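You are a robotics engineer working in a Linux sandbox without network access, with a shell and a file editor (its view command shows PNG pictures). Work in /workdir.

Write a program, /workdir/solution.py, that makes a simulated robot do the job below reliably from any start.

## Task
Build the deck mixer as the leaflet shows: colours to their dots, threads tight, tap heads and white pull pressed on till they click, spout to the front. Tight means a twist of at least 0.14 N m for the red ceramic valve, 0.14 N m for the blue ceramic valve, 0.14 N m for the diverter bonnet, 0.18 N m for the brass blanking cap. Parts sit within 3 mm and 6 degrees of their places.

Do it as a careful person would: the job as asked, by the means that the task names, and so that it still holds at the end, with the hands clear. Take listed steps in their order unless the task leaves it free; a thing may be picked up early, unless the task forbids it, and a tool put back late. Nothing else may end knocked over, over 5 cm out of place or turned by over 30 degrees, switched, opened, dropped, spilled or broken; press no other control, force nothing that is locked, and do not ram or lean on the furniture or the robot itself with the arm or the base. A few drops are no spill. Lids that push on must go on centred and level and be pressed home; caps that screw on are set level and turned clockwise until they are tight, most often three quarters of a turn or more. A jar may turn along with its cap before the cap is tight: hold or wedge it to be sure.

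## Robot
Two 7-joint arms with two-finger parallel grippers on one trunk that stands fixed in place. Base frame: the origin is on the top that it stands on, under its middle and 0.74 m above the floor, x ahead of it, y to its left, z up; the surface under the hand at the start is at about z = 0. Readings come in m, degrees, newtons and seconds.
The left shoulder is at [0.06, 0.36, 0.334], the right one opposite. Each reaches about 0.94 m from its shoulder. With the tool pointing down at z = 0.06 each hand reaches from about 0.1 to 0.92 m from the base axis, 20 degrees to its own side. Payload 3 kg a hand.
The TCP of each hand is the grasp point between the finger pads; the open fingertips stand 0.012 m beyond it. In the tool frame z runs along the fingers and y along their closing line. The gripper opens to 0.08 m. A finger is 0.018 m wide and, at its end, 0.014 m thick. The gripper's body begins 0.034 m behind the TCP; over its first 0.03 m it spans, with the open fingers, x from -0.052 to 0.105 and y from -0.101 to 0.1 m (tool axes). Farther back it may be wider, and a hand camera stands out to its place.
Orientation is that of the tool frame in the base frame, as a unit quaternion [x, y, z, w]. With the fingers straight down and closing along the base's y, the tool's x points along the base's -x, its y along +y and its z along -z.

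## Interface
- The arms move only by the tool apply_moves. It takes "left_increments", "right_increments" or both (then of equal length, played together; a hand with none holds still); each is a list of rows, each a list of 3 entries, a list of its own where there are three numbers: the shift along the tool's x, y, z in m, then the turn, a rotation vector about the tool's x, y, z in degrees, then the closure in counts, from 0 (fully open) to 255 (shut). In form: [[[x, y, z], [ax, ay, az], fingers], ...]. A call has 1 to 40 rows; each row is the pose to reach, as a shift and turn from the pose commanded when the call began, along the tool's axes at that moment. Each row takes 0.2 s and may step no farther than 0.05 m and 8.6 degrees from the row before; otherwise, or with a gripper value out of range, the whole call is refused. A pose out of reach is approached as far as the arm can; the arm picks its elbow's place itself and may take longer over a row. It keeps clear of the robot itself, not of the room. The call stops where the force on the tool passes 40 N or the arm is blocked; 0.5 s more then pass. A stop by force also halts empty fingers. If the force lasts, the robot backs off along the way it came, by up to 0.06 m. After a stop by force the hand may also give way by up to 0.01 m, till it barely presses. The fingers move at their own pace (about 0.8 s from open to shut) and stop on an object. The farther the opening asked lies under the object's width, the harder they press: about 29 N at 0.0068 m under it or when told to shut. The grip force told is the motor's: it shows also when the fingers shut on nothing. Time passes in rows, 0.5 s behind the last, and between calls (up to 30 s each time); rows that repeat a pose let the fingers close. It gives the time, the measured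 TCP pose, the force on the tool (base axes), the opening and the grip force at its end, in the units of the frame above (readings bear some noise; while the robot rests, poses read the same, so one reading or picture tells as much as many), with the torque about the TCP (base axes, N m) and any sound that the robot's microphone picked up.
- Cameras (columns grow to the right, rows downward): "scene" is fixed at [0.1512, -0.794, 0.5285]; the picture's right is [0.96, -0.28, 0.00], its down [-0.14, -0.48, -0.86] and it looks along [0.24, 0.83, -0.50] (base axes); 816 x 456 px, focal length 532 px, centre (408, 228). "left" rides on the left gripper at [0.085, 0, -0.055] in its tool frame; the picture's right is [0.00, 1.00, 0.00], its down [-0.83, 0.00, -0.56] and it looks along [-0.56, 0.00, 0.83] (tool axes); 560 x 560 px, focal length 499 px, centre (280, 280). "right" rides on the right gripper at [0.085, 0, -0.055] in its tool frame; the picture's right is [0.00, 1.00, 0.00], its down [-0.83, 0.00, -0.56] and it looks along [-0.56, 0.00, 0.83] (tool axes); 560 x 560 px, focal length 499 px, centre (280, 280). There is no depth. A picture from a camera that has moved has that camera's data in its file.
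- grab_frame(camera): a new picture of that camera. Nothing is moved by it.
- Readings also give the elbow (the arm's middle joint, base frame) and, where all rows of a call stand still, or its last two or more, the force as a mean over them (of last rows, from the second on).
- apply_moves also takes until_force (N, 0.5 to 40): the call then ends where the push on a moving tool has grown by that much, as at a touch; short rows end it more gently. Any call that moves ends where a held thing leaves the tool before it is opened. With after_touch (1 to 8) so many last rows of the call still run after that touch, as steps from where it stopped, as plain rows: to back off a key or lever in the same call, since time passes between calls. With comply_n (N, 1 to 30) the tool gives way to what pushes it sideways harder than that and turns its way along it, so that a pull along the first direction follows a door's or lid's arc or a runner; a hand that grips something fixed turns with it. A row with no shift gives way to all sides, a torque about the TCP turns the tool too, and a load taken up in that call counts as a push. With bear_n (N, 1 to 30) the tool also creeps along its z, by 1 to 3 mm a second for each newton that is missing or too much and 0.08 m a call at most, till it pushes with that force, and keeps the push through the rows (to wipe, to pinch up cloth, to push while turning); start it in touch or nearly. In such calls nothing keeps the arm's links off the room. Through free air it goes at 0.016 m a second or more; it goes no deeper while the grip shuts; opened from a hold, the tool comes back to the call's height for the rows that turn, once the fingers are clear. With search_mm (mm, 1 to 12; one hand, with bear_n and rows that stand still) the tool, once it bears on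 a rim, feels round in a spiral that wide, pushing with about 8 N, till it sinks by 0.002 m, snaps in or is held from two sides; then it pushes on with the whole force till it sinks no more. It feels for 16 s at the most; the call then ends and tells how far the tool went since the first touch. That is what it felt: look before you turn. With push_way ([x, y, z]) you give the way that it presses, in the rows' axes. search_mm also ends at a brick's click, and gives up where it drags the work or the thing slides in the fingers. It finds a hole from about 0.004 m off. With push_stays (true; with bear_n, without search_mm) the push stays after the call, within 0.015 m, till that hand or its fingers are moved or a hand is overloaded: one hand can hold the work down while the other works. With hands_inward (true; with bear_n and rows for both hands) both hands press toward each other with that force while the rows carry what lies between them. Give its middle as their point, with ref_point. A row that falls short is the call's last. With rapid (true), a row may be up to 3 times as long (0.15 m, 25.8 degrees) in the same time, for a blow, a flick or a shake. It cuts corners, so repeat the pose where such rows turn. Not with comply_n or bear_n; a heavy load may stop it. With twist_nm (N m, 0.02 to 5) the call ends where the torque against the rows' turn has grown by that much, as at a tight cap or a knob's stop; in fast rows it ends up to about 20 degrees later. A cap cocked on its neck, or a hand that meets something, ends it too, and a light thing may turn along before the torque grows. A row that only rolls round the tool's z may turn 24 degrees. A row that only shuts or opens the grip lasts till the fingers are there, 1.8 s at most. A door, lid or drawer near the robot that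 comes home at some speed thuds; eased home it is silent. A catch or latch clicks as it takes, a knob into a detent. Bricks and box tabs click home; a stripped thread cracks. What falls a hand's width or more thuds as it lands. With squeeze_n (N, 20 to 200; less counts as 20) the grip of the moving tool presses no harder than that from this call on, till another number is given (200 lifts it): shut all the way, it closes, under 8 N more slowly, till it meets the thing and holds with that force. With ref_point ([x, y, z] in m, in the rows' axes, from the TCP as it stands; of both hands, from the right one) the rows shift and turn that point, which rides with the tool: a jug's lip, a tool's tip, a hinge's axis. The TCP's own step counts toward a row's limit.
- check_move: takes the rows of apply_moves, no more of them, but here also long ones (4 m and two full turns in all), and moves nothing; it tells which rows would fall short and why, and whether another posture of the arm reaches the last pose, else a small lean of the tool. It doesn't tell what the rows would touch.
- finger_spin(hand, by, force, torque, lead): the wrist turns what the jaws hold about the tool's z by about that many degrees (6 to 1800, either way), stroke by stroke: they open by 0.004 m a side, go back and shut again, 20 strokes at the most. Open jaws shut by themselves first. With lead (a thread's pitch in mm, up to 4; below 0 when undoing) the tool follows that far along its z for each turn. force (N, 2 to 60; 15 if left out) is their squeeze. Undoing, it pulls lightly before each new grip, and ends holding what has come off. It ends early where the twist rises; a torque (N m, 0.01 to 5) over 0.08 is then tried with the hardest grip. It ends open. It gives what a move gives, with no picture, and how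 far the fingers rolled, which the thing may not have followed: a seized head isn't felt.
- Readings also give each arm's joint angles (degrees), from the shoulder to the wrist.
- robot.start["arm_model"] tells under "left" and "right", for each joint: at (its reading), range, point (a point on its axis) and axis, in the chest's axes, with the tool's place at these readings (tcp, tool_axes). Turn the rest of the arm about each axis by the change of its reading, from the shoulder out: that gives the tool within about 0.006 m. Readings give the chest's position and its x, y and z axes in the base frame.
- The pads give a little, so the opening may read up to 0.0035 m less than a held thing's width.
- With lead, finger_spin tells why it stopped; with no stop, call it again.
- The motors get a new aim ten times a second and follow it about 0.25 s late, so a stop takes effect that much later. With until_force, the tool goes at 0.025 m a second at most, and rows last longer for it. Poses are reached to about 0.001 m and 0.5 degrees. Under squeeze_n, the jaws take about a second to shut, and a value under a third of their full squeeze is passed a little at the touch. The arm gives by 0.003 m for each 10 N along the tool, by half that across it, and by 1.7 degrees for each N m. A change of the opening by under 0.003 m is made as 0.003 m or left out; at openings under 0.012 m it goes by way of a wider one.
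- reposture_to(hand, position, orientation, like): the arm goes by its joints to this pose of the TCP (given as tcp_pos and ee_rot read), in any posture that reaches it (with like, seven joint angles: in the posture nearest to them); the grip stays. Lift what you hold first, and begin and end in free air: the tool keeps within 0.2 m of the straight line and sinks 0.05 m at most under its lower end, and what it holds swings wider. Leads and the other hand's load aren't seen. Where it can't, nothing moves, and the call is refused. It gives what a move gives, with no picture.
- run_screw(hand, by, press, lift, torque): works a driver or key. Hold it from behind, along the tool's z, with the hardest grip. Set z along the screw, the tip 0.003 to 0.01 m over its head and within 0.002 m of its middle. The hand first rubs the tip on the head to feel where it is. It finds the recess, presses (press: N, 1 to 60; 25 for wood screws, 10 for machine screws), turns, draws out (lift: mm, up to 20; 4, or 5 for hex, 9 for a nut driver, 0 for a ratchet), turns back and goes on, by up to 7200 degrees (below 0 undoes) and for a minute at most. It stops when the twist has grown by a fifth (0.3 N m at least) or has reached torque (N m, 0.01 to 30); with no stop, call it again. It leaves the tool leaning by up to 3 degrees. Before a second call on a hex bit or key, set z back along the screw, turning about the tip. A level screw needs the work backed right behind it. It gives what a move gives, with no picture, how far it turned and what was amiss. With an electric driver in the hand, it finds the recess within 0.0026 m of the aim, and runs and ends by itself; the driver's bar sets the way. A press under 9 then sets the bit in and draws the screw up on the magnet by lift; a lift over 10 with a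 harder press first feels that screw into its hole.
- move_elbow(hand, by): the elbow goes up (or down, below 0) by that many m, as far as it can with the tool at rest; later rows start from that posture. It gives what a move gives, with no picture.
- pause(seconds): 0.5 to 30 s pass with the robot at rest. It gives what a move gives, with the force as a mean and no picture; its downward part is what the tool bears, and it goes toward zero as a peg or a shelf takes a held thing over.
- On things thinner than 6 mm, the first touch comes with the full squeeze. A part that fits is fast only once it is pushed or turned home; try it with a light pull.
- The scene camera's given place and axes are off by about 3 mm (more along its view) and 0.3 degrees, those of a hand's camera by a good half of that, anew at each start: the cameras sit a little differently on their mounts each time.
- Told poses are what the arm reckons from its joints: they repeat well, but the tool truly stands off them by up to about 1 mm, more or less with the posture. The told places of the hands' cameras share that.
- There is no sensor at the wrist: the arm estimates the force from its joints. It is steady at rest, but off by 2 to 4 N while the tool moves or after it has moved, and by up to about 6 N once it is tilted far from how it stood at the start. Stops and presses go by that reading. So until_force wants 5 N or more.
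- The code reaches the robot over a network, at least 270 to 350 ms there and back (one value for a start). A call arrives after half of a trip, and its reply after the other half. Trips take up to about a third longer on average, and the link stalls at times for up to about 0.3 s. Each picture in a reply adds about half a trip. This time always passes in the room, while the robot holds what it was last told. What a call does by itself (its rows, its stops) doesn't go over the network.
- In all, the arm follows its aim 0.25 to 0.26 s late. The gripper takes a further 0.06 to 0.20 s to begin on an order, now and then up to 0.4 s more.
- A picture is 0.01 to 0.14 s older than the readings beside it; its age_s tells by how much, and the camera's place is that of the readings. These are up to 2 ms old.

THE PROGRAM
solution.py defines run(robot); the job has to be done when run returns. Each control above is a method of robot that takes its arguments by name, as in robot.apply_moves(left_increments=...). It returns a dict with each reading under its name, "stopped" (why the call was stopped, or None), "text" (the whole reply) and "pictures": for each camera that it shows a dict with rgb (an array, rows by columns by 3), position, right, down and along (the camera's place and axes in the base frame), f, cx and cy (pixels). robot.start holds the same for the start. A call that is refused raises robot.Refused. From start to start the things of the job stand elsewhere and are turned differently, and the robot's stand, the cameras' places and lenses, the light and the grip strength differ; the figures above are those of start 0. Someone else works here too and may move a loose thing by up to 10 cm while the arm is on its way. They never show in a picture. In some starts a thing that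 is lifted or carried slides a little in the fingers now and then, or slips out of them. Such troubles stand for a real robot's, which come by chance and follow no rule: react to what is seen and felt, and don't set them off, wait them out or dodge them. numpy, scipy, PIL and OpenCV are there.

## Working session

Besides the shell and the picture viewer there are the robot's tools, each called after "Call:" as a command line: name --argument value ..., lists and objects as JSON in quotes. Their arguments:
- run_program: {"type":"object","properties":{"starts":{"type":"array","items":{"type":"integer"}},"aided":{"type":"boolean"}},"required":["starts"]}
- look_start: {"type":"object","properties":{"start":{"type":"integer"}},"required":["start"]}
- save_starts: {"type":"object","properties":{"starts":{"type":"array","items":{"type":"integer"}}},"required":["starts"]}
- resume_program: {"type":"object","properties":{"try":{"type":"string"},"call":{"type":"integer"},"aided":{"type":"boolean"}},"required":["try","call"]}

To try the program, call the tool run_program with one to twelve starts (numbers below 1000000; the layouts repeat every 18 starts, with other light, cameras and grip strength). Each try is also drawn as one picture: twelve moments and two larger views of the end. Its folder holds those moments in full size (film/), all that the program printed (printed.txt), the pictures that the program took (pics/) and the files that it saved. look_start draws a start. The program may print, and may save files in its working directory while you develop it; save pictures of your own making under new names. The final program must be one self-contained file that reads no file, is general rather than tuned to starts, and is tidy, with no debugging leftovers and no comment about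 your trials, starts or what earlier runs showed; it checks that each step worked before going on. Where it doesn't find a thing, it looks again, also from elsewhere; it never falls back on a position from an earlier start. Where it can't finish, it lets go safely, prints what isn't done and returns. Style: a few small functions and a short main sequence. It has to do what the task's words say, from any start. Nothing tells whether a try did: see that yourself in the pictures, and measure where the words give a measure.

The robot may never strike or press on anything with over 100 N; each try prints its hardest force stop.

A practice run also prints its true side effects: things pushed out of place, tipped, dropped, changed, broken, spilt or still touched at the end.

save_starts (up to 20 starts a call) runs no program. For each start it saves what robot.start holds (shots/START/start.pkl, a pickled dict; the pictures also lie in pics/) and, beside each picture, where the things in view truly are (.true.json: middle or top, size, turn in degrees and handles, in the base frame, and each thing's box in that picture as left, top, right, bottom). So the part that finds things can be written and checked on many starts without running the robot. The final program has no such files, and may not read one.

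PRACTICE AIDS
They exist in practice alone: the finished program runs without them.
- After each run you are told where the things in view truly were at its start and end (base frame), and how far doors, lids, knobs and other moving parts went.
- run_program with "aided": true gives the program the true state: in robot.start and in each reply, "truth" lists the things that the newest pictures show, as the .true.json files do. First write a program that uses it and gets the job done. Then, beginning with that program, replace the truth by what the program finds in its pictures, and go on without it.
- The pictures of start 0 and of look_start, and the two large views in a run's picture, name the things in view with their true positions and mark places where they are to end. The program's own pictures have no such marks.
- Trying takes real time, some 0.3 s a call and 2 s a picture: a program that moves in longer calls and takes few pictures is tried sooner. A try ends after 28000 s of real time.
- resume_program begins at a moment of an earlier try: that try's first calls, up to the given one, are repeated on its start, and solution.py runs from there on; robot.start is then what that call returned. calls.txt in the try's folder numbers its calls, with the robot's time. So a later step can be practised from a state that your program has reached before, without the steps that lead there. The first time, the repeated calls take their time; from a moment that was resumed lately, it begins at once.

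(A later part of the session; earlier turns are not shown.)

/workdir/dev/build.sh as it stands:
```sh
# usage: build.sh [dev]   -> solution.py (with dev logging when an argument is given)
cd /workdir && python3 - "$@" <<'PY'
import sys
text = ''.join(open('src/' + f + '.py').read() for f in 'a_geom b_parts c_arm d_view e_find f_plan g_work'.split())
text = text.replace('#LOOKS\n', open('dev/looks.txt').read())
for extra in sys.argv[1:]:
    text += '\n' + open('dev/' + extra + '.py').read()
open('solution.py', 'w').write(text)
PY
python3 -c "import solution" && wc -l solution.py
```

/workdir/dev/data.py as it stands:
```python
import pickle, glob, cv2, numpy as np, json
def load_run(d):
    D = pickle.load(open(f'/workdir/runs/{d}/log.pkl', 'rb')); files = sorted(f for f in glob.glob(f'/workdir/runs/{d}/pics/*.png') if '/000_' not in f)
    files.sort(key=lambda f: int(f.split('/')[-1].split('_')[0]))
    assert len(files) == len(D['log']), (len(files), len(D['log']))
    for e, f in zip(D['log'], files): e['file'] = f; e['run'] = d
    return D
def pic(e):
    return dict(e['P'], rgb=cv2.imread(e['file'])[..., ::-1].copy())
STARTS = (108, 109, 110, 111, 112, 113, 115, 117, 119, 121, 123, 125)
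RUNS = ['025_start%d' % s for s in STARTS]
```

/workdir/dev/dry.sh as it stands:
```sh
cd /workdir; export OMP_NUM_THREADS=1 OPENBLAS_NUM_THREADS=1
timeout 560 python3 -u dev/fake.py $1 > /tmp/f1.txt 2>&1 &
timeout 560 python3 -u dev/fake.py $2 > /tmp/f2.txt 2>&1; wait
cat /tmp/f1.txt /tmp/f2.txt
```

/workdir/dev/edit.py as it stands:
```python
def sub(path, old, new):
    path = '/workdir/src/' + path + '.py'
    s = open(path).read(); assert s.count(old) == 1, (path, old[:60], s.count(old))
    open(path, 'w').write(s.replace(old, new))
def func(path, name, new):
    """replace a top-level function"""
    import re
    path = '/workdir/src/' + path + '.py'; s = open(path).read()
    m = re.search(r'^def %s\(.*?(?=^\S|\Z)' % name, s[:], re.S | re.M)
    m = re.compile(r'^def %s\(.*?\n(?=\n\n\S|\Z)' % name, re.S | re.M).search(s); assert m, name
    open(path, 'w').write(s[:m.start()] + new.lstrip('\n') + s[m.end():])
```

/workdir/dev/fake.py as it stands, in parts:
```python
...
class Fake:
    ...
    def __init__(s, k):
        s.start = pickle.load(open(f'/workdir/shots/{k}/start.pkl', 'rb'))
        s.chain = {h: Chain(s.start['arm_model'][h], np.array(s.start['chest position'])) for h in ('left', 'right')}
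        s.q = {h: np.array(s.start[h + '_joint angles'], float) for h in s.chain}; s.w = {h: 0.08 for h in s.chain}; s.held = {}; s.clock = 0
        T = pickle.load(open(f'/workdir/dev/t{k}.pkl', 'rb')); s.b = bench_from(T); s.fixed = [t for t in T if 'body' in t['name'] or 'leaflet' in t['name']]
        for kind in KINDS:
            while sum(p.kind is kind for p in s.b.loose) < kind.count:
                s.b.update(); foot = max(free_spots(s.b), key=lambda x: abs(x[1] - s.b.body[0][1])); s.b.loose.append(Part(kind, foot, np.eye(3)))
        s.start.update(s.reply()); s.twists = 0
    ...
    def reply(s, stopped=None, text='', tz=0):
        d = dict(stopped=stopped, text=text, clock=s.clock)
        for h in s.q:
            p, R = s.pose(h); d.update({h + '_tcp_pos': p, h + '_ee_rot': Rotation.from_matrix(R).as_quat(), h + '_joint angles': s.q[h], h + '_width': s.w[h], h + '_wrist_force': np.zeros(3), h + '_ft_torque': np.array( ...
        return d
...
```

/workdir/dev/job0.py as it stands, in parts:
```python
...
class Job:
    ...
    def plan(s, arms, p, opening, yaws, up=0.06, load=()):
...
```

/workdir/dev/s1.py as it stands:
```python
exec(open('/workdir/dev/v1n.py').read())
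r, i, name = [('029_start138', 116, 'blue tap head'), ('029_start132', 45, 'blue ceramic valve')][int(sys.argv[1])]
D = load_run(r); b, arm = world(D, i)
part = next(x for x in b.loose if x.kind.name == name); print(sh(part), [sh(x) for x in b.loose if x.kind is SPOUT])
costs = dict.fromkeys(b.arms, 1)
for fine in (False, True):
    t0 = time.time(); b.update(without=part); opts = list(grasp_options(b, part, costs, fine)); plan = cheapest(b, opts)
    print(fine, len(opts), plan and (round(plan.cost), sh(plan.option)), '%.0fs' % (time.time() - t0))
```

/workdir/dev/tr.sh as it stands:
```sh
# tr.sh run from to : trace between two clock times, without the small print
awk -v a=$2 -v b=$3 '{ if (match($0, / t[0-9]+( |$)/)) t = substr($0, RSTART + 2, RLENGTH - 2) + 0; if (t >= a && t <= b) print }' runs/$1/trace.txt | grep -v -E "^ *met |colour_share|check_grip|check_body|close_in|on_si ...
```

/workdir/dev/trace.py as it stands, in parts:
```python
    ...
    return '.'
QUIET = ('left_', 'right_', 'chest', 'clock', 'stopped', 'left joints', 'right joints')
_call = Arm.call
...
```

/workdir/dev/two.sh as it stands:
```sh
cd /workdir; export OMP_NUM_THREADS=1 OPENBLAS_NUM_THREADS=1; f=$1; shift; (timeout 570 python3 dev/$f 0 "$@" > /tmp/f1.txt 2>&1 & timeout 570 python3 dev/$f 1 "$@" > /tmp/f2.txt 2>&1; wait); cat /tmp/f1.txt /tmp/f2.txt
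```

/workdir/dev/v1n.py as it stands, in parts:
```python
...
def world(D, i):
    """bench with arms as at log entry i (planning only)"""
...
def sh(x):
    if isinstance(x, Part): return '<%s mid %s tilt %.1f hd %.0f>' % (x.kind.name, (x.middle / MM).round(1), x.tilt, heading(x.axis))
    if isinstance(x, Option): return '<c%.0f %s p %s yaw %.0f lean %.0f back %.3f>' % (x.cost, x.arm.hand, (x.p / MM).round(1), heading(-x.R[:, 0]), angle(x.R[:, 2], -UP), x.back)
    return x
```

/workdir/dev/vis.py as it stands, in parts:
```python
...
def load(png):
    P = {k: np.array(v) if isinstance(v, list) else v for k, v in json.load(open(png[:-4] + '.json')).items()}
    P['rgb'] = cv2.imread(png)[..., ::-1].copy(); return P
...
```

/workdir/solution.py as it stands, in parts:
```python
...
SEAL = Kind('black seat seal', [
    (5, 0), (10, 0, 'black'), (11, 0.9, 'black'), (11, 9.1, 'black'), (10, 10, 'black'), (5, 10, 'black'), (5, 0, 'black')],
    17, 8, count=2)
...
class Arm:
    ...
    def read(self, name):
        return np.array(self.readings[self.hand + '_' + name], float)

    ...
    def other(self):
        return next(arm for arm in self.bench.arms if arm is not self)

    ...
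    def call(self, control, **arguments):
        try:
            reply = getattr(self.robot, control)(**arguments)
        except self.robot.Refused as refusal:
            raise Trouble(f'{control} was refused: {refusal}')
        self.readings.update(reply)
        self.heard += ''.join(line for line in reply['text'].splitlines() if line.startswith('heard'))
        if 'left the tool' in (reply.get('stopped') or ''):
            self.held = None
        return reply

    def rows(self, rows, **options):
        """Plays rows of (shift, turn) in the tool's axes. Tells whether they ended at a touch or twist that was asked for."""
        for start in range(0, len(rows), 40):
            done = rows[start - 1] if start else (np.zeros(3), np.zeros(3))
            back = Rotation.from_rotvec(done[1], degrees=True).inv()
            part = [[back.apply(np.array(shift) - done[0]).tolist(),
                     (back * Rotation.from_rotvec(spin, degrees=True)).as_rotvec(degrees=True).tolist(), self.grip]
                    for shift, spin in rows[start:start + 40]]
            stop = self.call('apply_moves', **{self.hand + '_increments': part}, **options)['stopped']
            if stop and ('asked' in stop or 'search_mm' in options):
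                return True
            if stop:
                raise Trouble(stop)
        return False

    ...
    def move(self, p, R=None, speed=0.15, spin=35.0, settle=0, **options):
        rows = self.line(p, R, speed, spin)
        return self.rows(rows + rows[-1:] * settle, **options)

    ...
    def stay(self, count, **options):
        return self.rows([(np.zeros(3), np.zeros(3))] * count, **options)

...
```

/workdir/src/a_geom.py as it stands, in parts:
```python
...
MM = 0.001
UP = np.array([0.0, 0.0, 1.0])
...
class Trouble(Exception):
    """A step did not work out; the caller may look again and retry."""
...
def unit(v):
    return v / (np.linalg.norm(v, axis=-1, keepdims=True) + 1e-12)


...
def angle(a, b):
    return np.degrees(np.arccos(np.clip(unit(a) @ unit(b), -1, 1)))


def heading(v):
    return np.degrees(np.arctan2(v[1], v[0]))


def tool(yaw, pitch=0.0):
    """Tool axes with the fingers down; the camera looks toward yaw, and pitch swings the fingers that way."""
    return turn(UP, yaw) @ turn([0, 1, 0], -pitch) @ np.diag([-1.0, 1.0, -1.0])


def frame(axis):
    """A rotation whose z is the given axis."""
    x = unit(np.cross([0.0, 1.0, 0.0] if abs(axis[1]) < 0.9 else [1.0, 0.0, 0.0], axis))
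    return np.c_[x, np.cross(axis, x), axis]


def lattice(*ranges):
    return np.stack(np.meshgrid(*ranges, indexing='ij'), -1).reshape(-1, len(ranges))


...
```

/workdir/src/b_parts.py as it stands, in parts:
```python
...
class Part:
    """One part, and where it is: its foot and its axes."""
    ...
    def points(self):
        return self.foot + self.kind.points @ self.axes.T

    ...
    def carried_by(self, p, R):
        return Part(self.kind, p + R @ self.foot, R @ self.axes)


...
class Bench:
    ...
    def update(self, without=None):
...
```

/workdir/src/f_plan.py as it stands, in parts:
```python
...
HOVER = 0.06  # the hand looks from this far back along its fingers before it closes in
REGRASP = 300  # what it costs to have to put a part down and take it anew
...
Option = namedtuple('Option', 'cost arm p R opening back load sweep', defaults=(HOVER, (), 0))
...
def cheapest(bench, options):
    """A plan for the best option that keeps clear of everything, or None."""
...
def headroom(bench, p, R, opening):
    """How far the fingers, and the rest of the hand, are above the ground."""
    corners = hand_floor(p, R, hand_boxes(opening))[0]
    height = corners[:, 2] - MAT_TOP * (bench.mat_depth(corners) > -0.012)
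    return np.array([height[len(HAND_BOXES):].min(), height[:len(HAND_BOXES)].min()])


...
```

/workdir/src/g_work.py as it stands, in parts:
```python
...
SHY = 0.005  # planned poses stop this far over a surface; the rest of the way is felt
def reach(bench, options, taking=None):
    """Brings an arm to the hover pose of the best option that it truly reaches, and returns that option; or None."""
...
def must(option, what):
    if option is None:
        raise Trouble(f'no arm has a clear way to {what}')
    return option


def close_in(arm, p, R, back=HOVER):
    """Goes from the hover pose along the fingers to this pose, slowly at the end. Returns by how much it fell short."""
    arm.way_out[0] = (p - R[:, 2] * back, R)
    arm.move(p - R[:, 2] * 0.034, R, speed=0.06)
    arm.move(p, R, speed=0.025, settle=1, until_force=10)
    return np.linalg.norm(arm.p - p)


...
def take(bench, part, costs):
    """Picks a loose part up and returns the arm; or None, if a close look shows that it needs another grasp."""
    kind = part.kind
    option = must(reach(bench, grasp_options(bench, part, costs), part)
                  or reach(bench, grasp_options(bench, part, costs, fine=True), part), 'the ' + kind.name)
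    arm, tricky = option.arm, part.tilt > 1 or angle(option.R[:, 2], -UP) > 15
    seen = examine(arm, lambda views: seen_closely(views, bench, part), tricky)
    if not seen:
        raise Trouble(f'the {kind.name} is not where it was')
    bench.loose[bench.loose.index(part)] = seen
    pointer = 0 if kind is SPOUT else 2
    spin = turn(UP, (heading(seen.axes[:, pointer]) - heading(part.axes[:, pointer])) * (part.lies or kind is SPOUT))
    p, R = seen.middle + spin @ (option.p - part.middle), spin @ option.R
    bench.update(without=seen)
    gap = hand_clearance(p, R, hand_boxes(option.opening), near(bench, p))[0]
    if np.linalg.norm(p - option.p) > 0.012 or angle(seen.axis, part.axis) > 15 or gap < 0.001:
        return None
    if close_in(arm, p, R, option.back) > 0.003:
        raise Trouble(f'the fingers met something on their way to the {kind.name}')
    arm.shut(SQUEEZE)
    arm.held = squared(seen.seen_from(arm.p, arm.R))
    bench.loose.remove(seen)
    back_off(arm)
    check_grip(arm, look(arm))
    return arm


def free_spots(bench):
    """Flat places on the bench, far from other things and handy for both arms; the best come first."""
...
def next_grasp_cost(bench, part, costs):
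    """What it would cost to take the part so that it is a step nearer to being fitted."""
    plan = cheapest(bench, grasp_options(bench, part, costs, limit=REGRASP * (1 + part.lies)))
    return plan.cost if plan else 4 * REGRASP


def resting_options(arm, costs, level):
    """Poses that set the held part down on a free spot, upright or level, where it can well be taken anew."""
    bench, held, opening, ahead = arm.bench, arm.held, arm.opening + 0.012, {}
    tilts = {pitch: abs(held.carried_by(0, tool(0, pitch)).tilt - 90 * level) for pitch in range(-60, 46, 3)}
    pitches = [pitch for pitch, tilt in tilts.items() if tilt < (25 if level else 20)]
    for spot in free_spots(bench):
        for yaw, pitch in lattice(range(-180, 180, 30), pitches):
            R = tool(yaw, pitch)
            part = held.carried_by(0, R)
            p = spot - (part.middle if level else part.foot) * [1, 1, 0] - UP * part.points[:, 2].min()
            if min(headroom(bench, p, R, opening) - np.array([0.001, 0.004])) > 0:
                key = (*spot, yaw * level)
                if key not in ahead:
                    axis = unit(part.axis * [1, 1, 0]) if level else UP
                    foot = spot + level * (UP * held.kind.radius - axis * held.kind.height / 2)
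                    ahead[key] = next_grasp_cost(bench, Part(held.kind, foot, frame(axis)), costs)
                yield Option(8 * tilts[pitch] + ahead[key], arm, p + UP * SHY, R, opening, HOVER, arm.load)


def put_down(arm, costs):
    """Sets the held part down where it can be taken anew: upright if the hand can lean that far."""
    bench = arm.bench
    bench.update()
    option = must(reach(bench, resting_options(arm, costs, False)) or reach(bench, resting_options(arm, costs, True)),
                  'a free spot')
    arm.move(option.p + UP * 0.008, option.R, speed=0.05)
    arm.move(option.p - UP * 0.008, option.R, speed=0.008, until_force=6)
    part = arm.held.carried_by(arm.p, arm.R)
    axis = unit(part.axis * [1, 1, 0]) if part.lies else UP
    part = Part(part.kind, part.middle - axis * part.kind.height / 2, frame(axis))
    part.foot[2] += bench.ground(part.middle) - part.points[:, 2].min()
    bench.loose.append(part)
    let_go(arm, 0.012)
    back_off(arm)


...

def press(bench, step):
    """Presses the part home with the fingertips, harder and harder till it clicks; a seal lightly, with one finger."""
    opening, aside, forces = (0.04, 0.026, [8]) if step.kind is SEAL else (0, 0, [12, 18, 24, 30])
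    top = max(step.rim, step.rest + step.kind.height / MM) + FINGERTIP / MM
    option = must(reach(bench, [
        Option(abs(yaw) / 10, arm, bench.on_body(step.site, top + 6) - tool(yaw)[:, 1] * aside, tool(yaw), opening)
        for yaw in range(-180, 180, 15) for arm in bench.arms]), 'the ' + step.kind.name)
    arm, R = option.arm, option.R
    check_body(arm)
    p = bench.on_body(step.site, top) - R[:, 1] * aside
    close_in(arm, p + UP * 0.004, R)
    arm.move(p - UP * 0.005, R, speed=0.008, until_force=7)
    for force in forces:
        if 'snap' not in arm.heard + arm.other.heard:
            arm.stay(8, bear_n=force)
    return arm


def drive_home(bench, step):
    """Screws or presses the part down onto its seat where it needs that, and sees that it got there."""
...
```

```bash
cd /workdir; python3 - <<'E'
exec(open('/workdir/dev/edit.py').read())
func('f_plan', 'lying_grasps', '''
def lying_grasps(part, fine):
    """Grasps across a lying part, leaning so far toward its top that it can be stood up; or others, just to move it."""
    kind, skews = part.kind, range(-36, 37, 6) if fine else range(-24, 25, 12)
    for quarter, skew, pitch in lattice((0, 90, 180, 270), skews, range(-48, 37, 6)):
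        R = tool(heading(part.axis) + quarter + skew, pitch)
        slack, moving = 0.014 + 0.02 * np.sin(np.radians(abs(skew))), 2 * REGRASP + 3 * abs(skew) + abs(pitch)
        askew = angle(R[:, 2], -part.axis) - (40 if quarter == 0 else 48)  # what no lean of the hand makes up for
        if quarter % 180 == 0 and askew < 16 and skew == 0:
            yield REGRASP + 6 * max(askew, 0), part.foot + part.axis * kind.side_grip, R, 2 * kind.radius + slack
        elif pitch % 12 == 0 and quarter % 180 == 0:
            for share, extra in ((1, 0), (0.35, 80))[:1 + fine]:
                yield moving + extra, part.foot + part.axis * kind.side_grip * share, R, 2 * kind.radius + slack
        elif pitch % 12 == 0:
            yield moving + 60, part.middle, R, kind.height + slack + 0.004
''')
E
sh dev/two.sh s1.py
```

```text
<blue tap head mid [ 203.5 -366.8   19.5] tilt 0.0 hd 0> ['<swivel spout mid [ 388.6 -351.9   42.6] tilt 3.3 hd -180>']
False 768 (940, '<c352 left p [ 203.5 -366.8   28. ] yaw 150 lean 12 back 0.036>') 7s
True 4896 (763, '<c315 left p [ 203.5 -366.8   28. ] yaw 170 lean 15 back 0.060>') 45s
<blue ceramic valve mid [178.5 358.8  21.1] tilt 87.3 hd -134> ['<swivel spout mid [ 595.2 -211.9   36.6] tilt 3.3 hd -84>']
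False 568 None 8s
True 2180 (1251, '<c818 left p [188.9 369.7  21.9] yaw 16 lean 48 back 0.060>') 33s
```

```bash
cd /workdir; python3 - <<'E'
exec(open('/workdir/dev/edit.py').read())
sub('c_arm', '''        if 'left the tool' in (reply.get('stopped') or ''):
            self.held = None
        return reply
''', '''        if 'left the tool' in (reply.get('stopped') or ''):
            self.held = None
            raise Trouble('it slipped out of the fingers')
        return reply
''')
sub('c_arm', "if stop and ('asked' in stop or 'search_mm' in options):", "if stop and ('asked' in stop or 'bear_n' in options):")
sub('g_work', '''    arm.move(p, R, speed=0.025, settle=1, until_force=10)
    return np.linalg.norm(arm.p - p)
''', '''    if not arm.move(p - R[:, 2] * 0.004, R, speed=0.025, until_force=10):
        arm.move(p, R, speed=0.008, settle=1, until_force=10)
    return np.linalg.norm(arm.p - p)
''')
sub('g_work', '''    bench.update(without=seen)
''', '''    p[2] += max(0, 0.0015 - headroom(bench, p, R, option.opening)[0])
    bench.update(without=seen)
''')
func('g_work', 'resting_options', '''
def resting_options(arm, costs, level, leeway):
    """Poses that set the held part down on a free spot, about upright or level, where it can well be taken anew."""
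    bench, held, opening, ahead = arm.bench, arm.held, arm.opening + 0.012, {}
    tilts = {pitch: abs(held.carried_by(0, tool(0, pitch)).tilt - 90 * level) for pitch in range(-60, 46, 3)}
    for spot in free_spots(bench):
        for yaw, pitch in lattice(range(-180, 180, 30), [pitch for pitch, tilt in tilts.items() if tilt < leeway]):
            R = tool(yaw, pitch)
            part = held.carried_by(0, R)
            p = spot - (part.middle if level else part.foot) * [1, 1, 0] - UP * part.points[:, 2].min()
            fall = max(0, *([0.001, 0.004] - headroom(bench, p, R, opening)))  # where the hand gets to the ground first
            if fall < (0.008 if level else 0.002):
                key = (*spot, yaw * level)
                if key not in ahead:
                    axis = unit(part.axis * [1, 1, 0]) if level else UP
                    foot = spot + level * (UP * held.kind.radius - axis * held.kind.height / 2)
                    ahead[key] = next_grasp_cost(bench, Part(held.kind, foot, frame(axis)), costs)
                yield Option(8 * tilts[pitch] + 20 * fall / MM + ahead[key], arm, p + UP * (SHY + fall), R, opening, HOVER, arm.load)
''')
sub('g_work', '''    option = must(reach(bench, resting_options(arm, costs, False)) or reach(bench, resting_options(arm, costs, True)),
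                  'a free spot')
''', '''    options = (reach(bench, resting_options(arm, costs, *way)) for way in ((False, 20), (True, 25), (True, 90)))
    option = must(next(filter(None, options), None), 'a free spot')
''')
sub('g_work', '''    for force in forces:
        if 'snap' not in arm.heard + arm.other.heard:
            arm.stay(8, bear_n=force)
    return arm
''', '''    for force in forces:
        if not clicked(bench):
            arm.stay(8, bear_n=force)
    if step.kind is not SEAL and not clicked(bench):
        raise Trouble(f'the {step.kind.name} does not click')
    return arm
''')
sub('g_work', '''def press(bench, step):
''', '''def clicked(bench):
    return any('snap' in arm.heard for arm in bench.arms)


def press(bench, step):
''')
E
sed -i "s/QUIET = ('left_', /QUIET = ('head pan', 'stops so far', 'left_', /" dev/trace.py
grep -n "def call" -A8 dev/trace.py | head -12; sh dev/tr.sh 029_start131 0 3000 200 | grep -E "pic |TROUBLE|put_down|take" | tail -32 | cut -c1-180 | head -24
```

```text
21:def call(self, control, **a):
22-    STATE['n'] = STATE.get('n', 0) + 1
23-    try: rep = _call(self, control, **a)
24-    except Trouble as t: say('REFUSED', t, self.q, np.round(a.get('like', 0)), self.p, a.get('position')); raise
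25-    STATE['clock'] = self.readings['clock']
26-    extra = [l for l in rep['text'].split('\n') if l and not l.startswith(QUIET)]
27-    opts = {k: v for k, v in a.items() if k in ('until_force', 'twist_nm', 'bear_n', 'search_mm', 'squeeze_n')}
28-    if control != 'grab_frame' and (opts or rep['stopped'] or extra):
29-        say('    t%.0f' % STATE['clock'], self.hand[0], control[:5], opts, (self.p / MM).round(1), 'yaw %.1f' % heading(-self.R[:, 0]), 'F', self.read('wrist_force'), 'Tz', self.read('ft_torque')[2], 'w', self.opening, 'g', self.read('gripper_force'), (rep['stopped'] or '')[:110], ' | '.join(extra)[:200])
 pic 22 t162 [('black seat seal', [255.0, -180.0, 70.0], [0.065, 0.076], -91.0, 1), ('B', [316.0, 5.0, 34.0], [0.006, 0.061], -90.0, 0)]
 take -> left
 pic 23 t170 [('black seat seal', [299.0, -96.0, 118.0], [0.113, 0.124], -16.0, 0), ('B', [316.0, 5.0, 34.0], [0.006, 0.061], -90.0, 0)]
 pic 24 t170 [('black seat seal', [299.0, -96.0, 118.0], [0.113, 0.124], -16.0, 0), ('B', [316.0, 5.0, 34.0], [0.006, 0.061], -90.0, 0)]
 pic 25 t182 [('black seat seal', [299.0, -95.0, 41.0], [0.036, 0.046], -22.0, 0), ('B', [316.0, 5.0, 34.0], [0.006, 0.061], -90.0, 0)]
 take <red ceramic valve foot [ 273.1 -397.8 14.5] mid [ 252. -390. 14.3] tilt 90.5 hd 160> {'left': 57.7644, 'right': 1.0} t182
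 pic 26 t203 [('red ceramic valve', [252.0, -389.0, 13.0], [0.0, 0.027], -111.0, 90), ('B', [316.0, 5.0, 34.0], [0.006, 0.061], -90.0, 0)]
 pic 27 t206 [('red ceramic valve', [252.0, -389.0, 13.0], [0.0, 0.027], -111.0, 90), ('B', [316.0, 5.0, 34.0], [0.006, 0.061], -90.0, 0)]
 pic 28 t216 [('red ceramic valve', [288.0, -414.0, 54.0], [0.041, 0.068], -113.0, 90), ('B', [316.0, 5.0, 34.0], [0.006, 0.061], -90.0, 0)]
 take -> right
 put_down right {'left': 57.7644, 'right': 1.0} t216
 !! put_down TROUBLE no arm has a clear way to a free spot
 !! fetch TROUBLE no arm has a clear way to a free spot
 !! place TROUBLE no arm has a clear way to a free spot
 put_down right {'left': 1, 'right': 1} t222
 !! put_down TROUBLE no arm has a clear way to a free spot
 !! free_hands TROUBLE no arm has a clear way to a free spot
 put_down right {'left': 1, 'right': 1} t227
 !! put_down TROUBLE no arm has a clear way to a free spot
 !! free_hands TROUBLE no arm has a clear way to a free spot
 put_down right {'left': 1, 'right': 1} t232
 !! put_down TROUBLE no arm has a clear way to a free spot
 !! free_hands TROUBLE no arm has a clear way to a free spot
 put_down right {'left': 1, 'right': 1} t237
```

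```bash
cd /workdir; cat > dev/s1.py <<'E'
exec(open('/workdir/dev/v1n.py').read())
D = load_run('029_start131'); b, arm = world(D, 28); print(sh(arm.held), arm.held.foot / MM)
for way in ((False, 20), (True, 25), (True, 90)):
    t0 = time.time(); opts = list(resting_options(arm, dict.fromkeys(b.arms, 1), *way)); plan = cheapest(b, opts)
    print(way, len(opts), plan and (round(plan.cost), sh(plan.option)), '%.0fs' % (time.time() - t0))
E
python3 dev/s1.py
python3 - <<'E'
s = open('/workdir/dev/fake.py').read()
s = s.replace("T = pickle.load(open(f'/workdir/dev/t{k}.pkl', 'rb'));", "T = pickle.load(open('/workdir/dev/full.pkl', 'rb')).get(k if k != 17 else -1) or pickle.load(open(f'/workdir/dev/t{k}.pkl', 'rb'));")
open('/workdir/dev/fake.py', 'w').write(s)
E
sh dev/dry.sh "6" "12"
```

```text
<red ceramic valve mid [0.6 0.  2.5] tilt 41.1 hd 0> [-14.16   0.   -14.49]
(False, 20) 0 None 0s
(True, 25) 1340 (533, '<c461 right p [380.  193.   26.6] yaw -90 lean 39 back 0.060>') 14s
(True, 90) 3900 (533, '<c460 right p [380.  193.   26.6] yaw -90 lean 39 back 0.060>') 16s
=== layout 6
The mixer is built.
=== done 6 clock 1242 cpu 155
=== layout 12
The mixer is built.
=== done 12 clock 1340 cpu 112
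```

```bash
cd /workdir; sh dev/build.sh trace; cp -r src dev/old/src_032
```

```text
1844 solution.py
```

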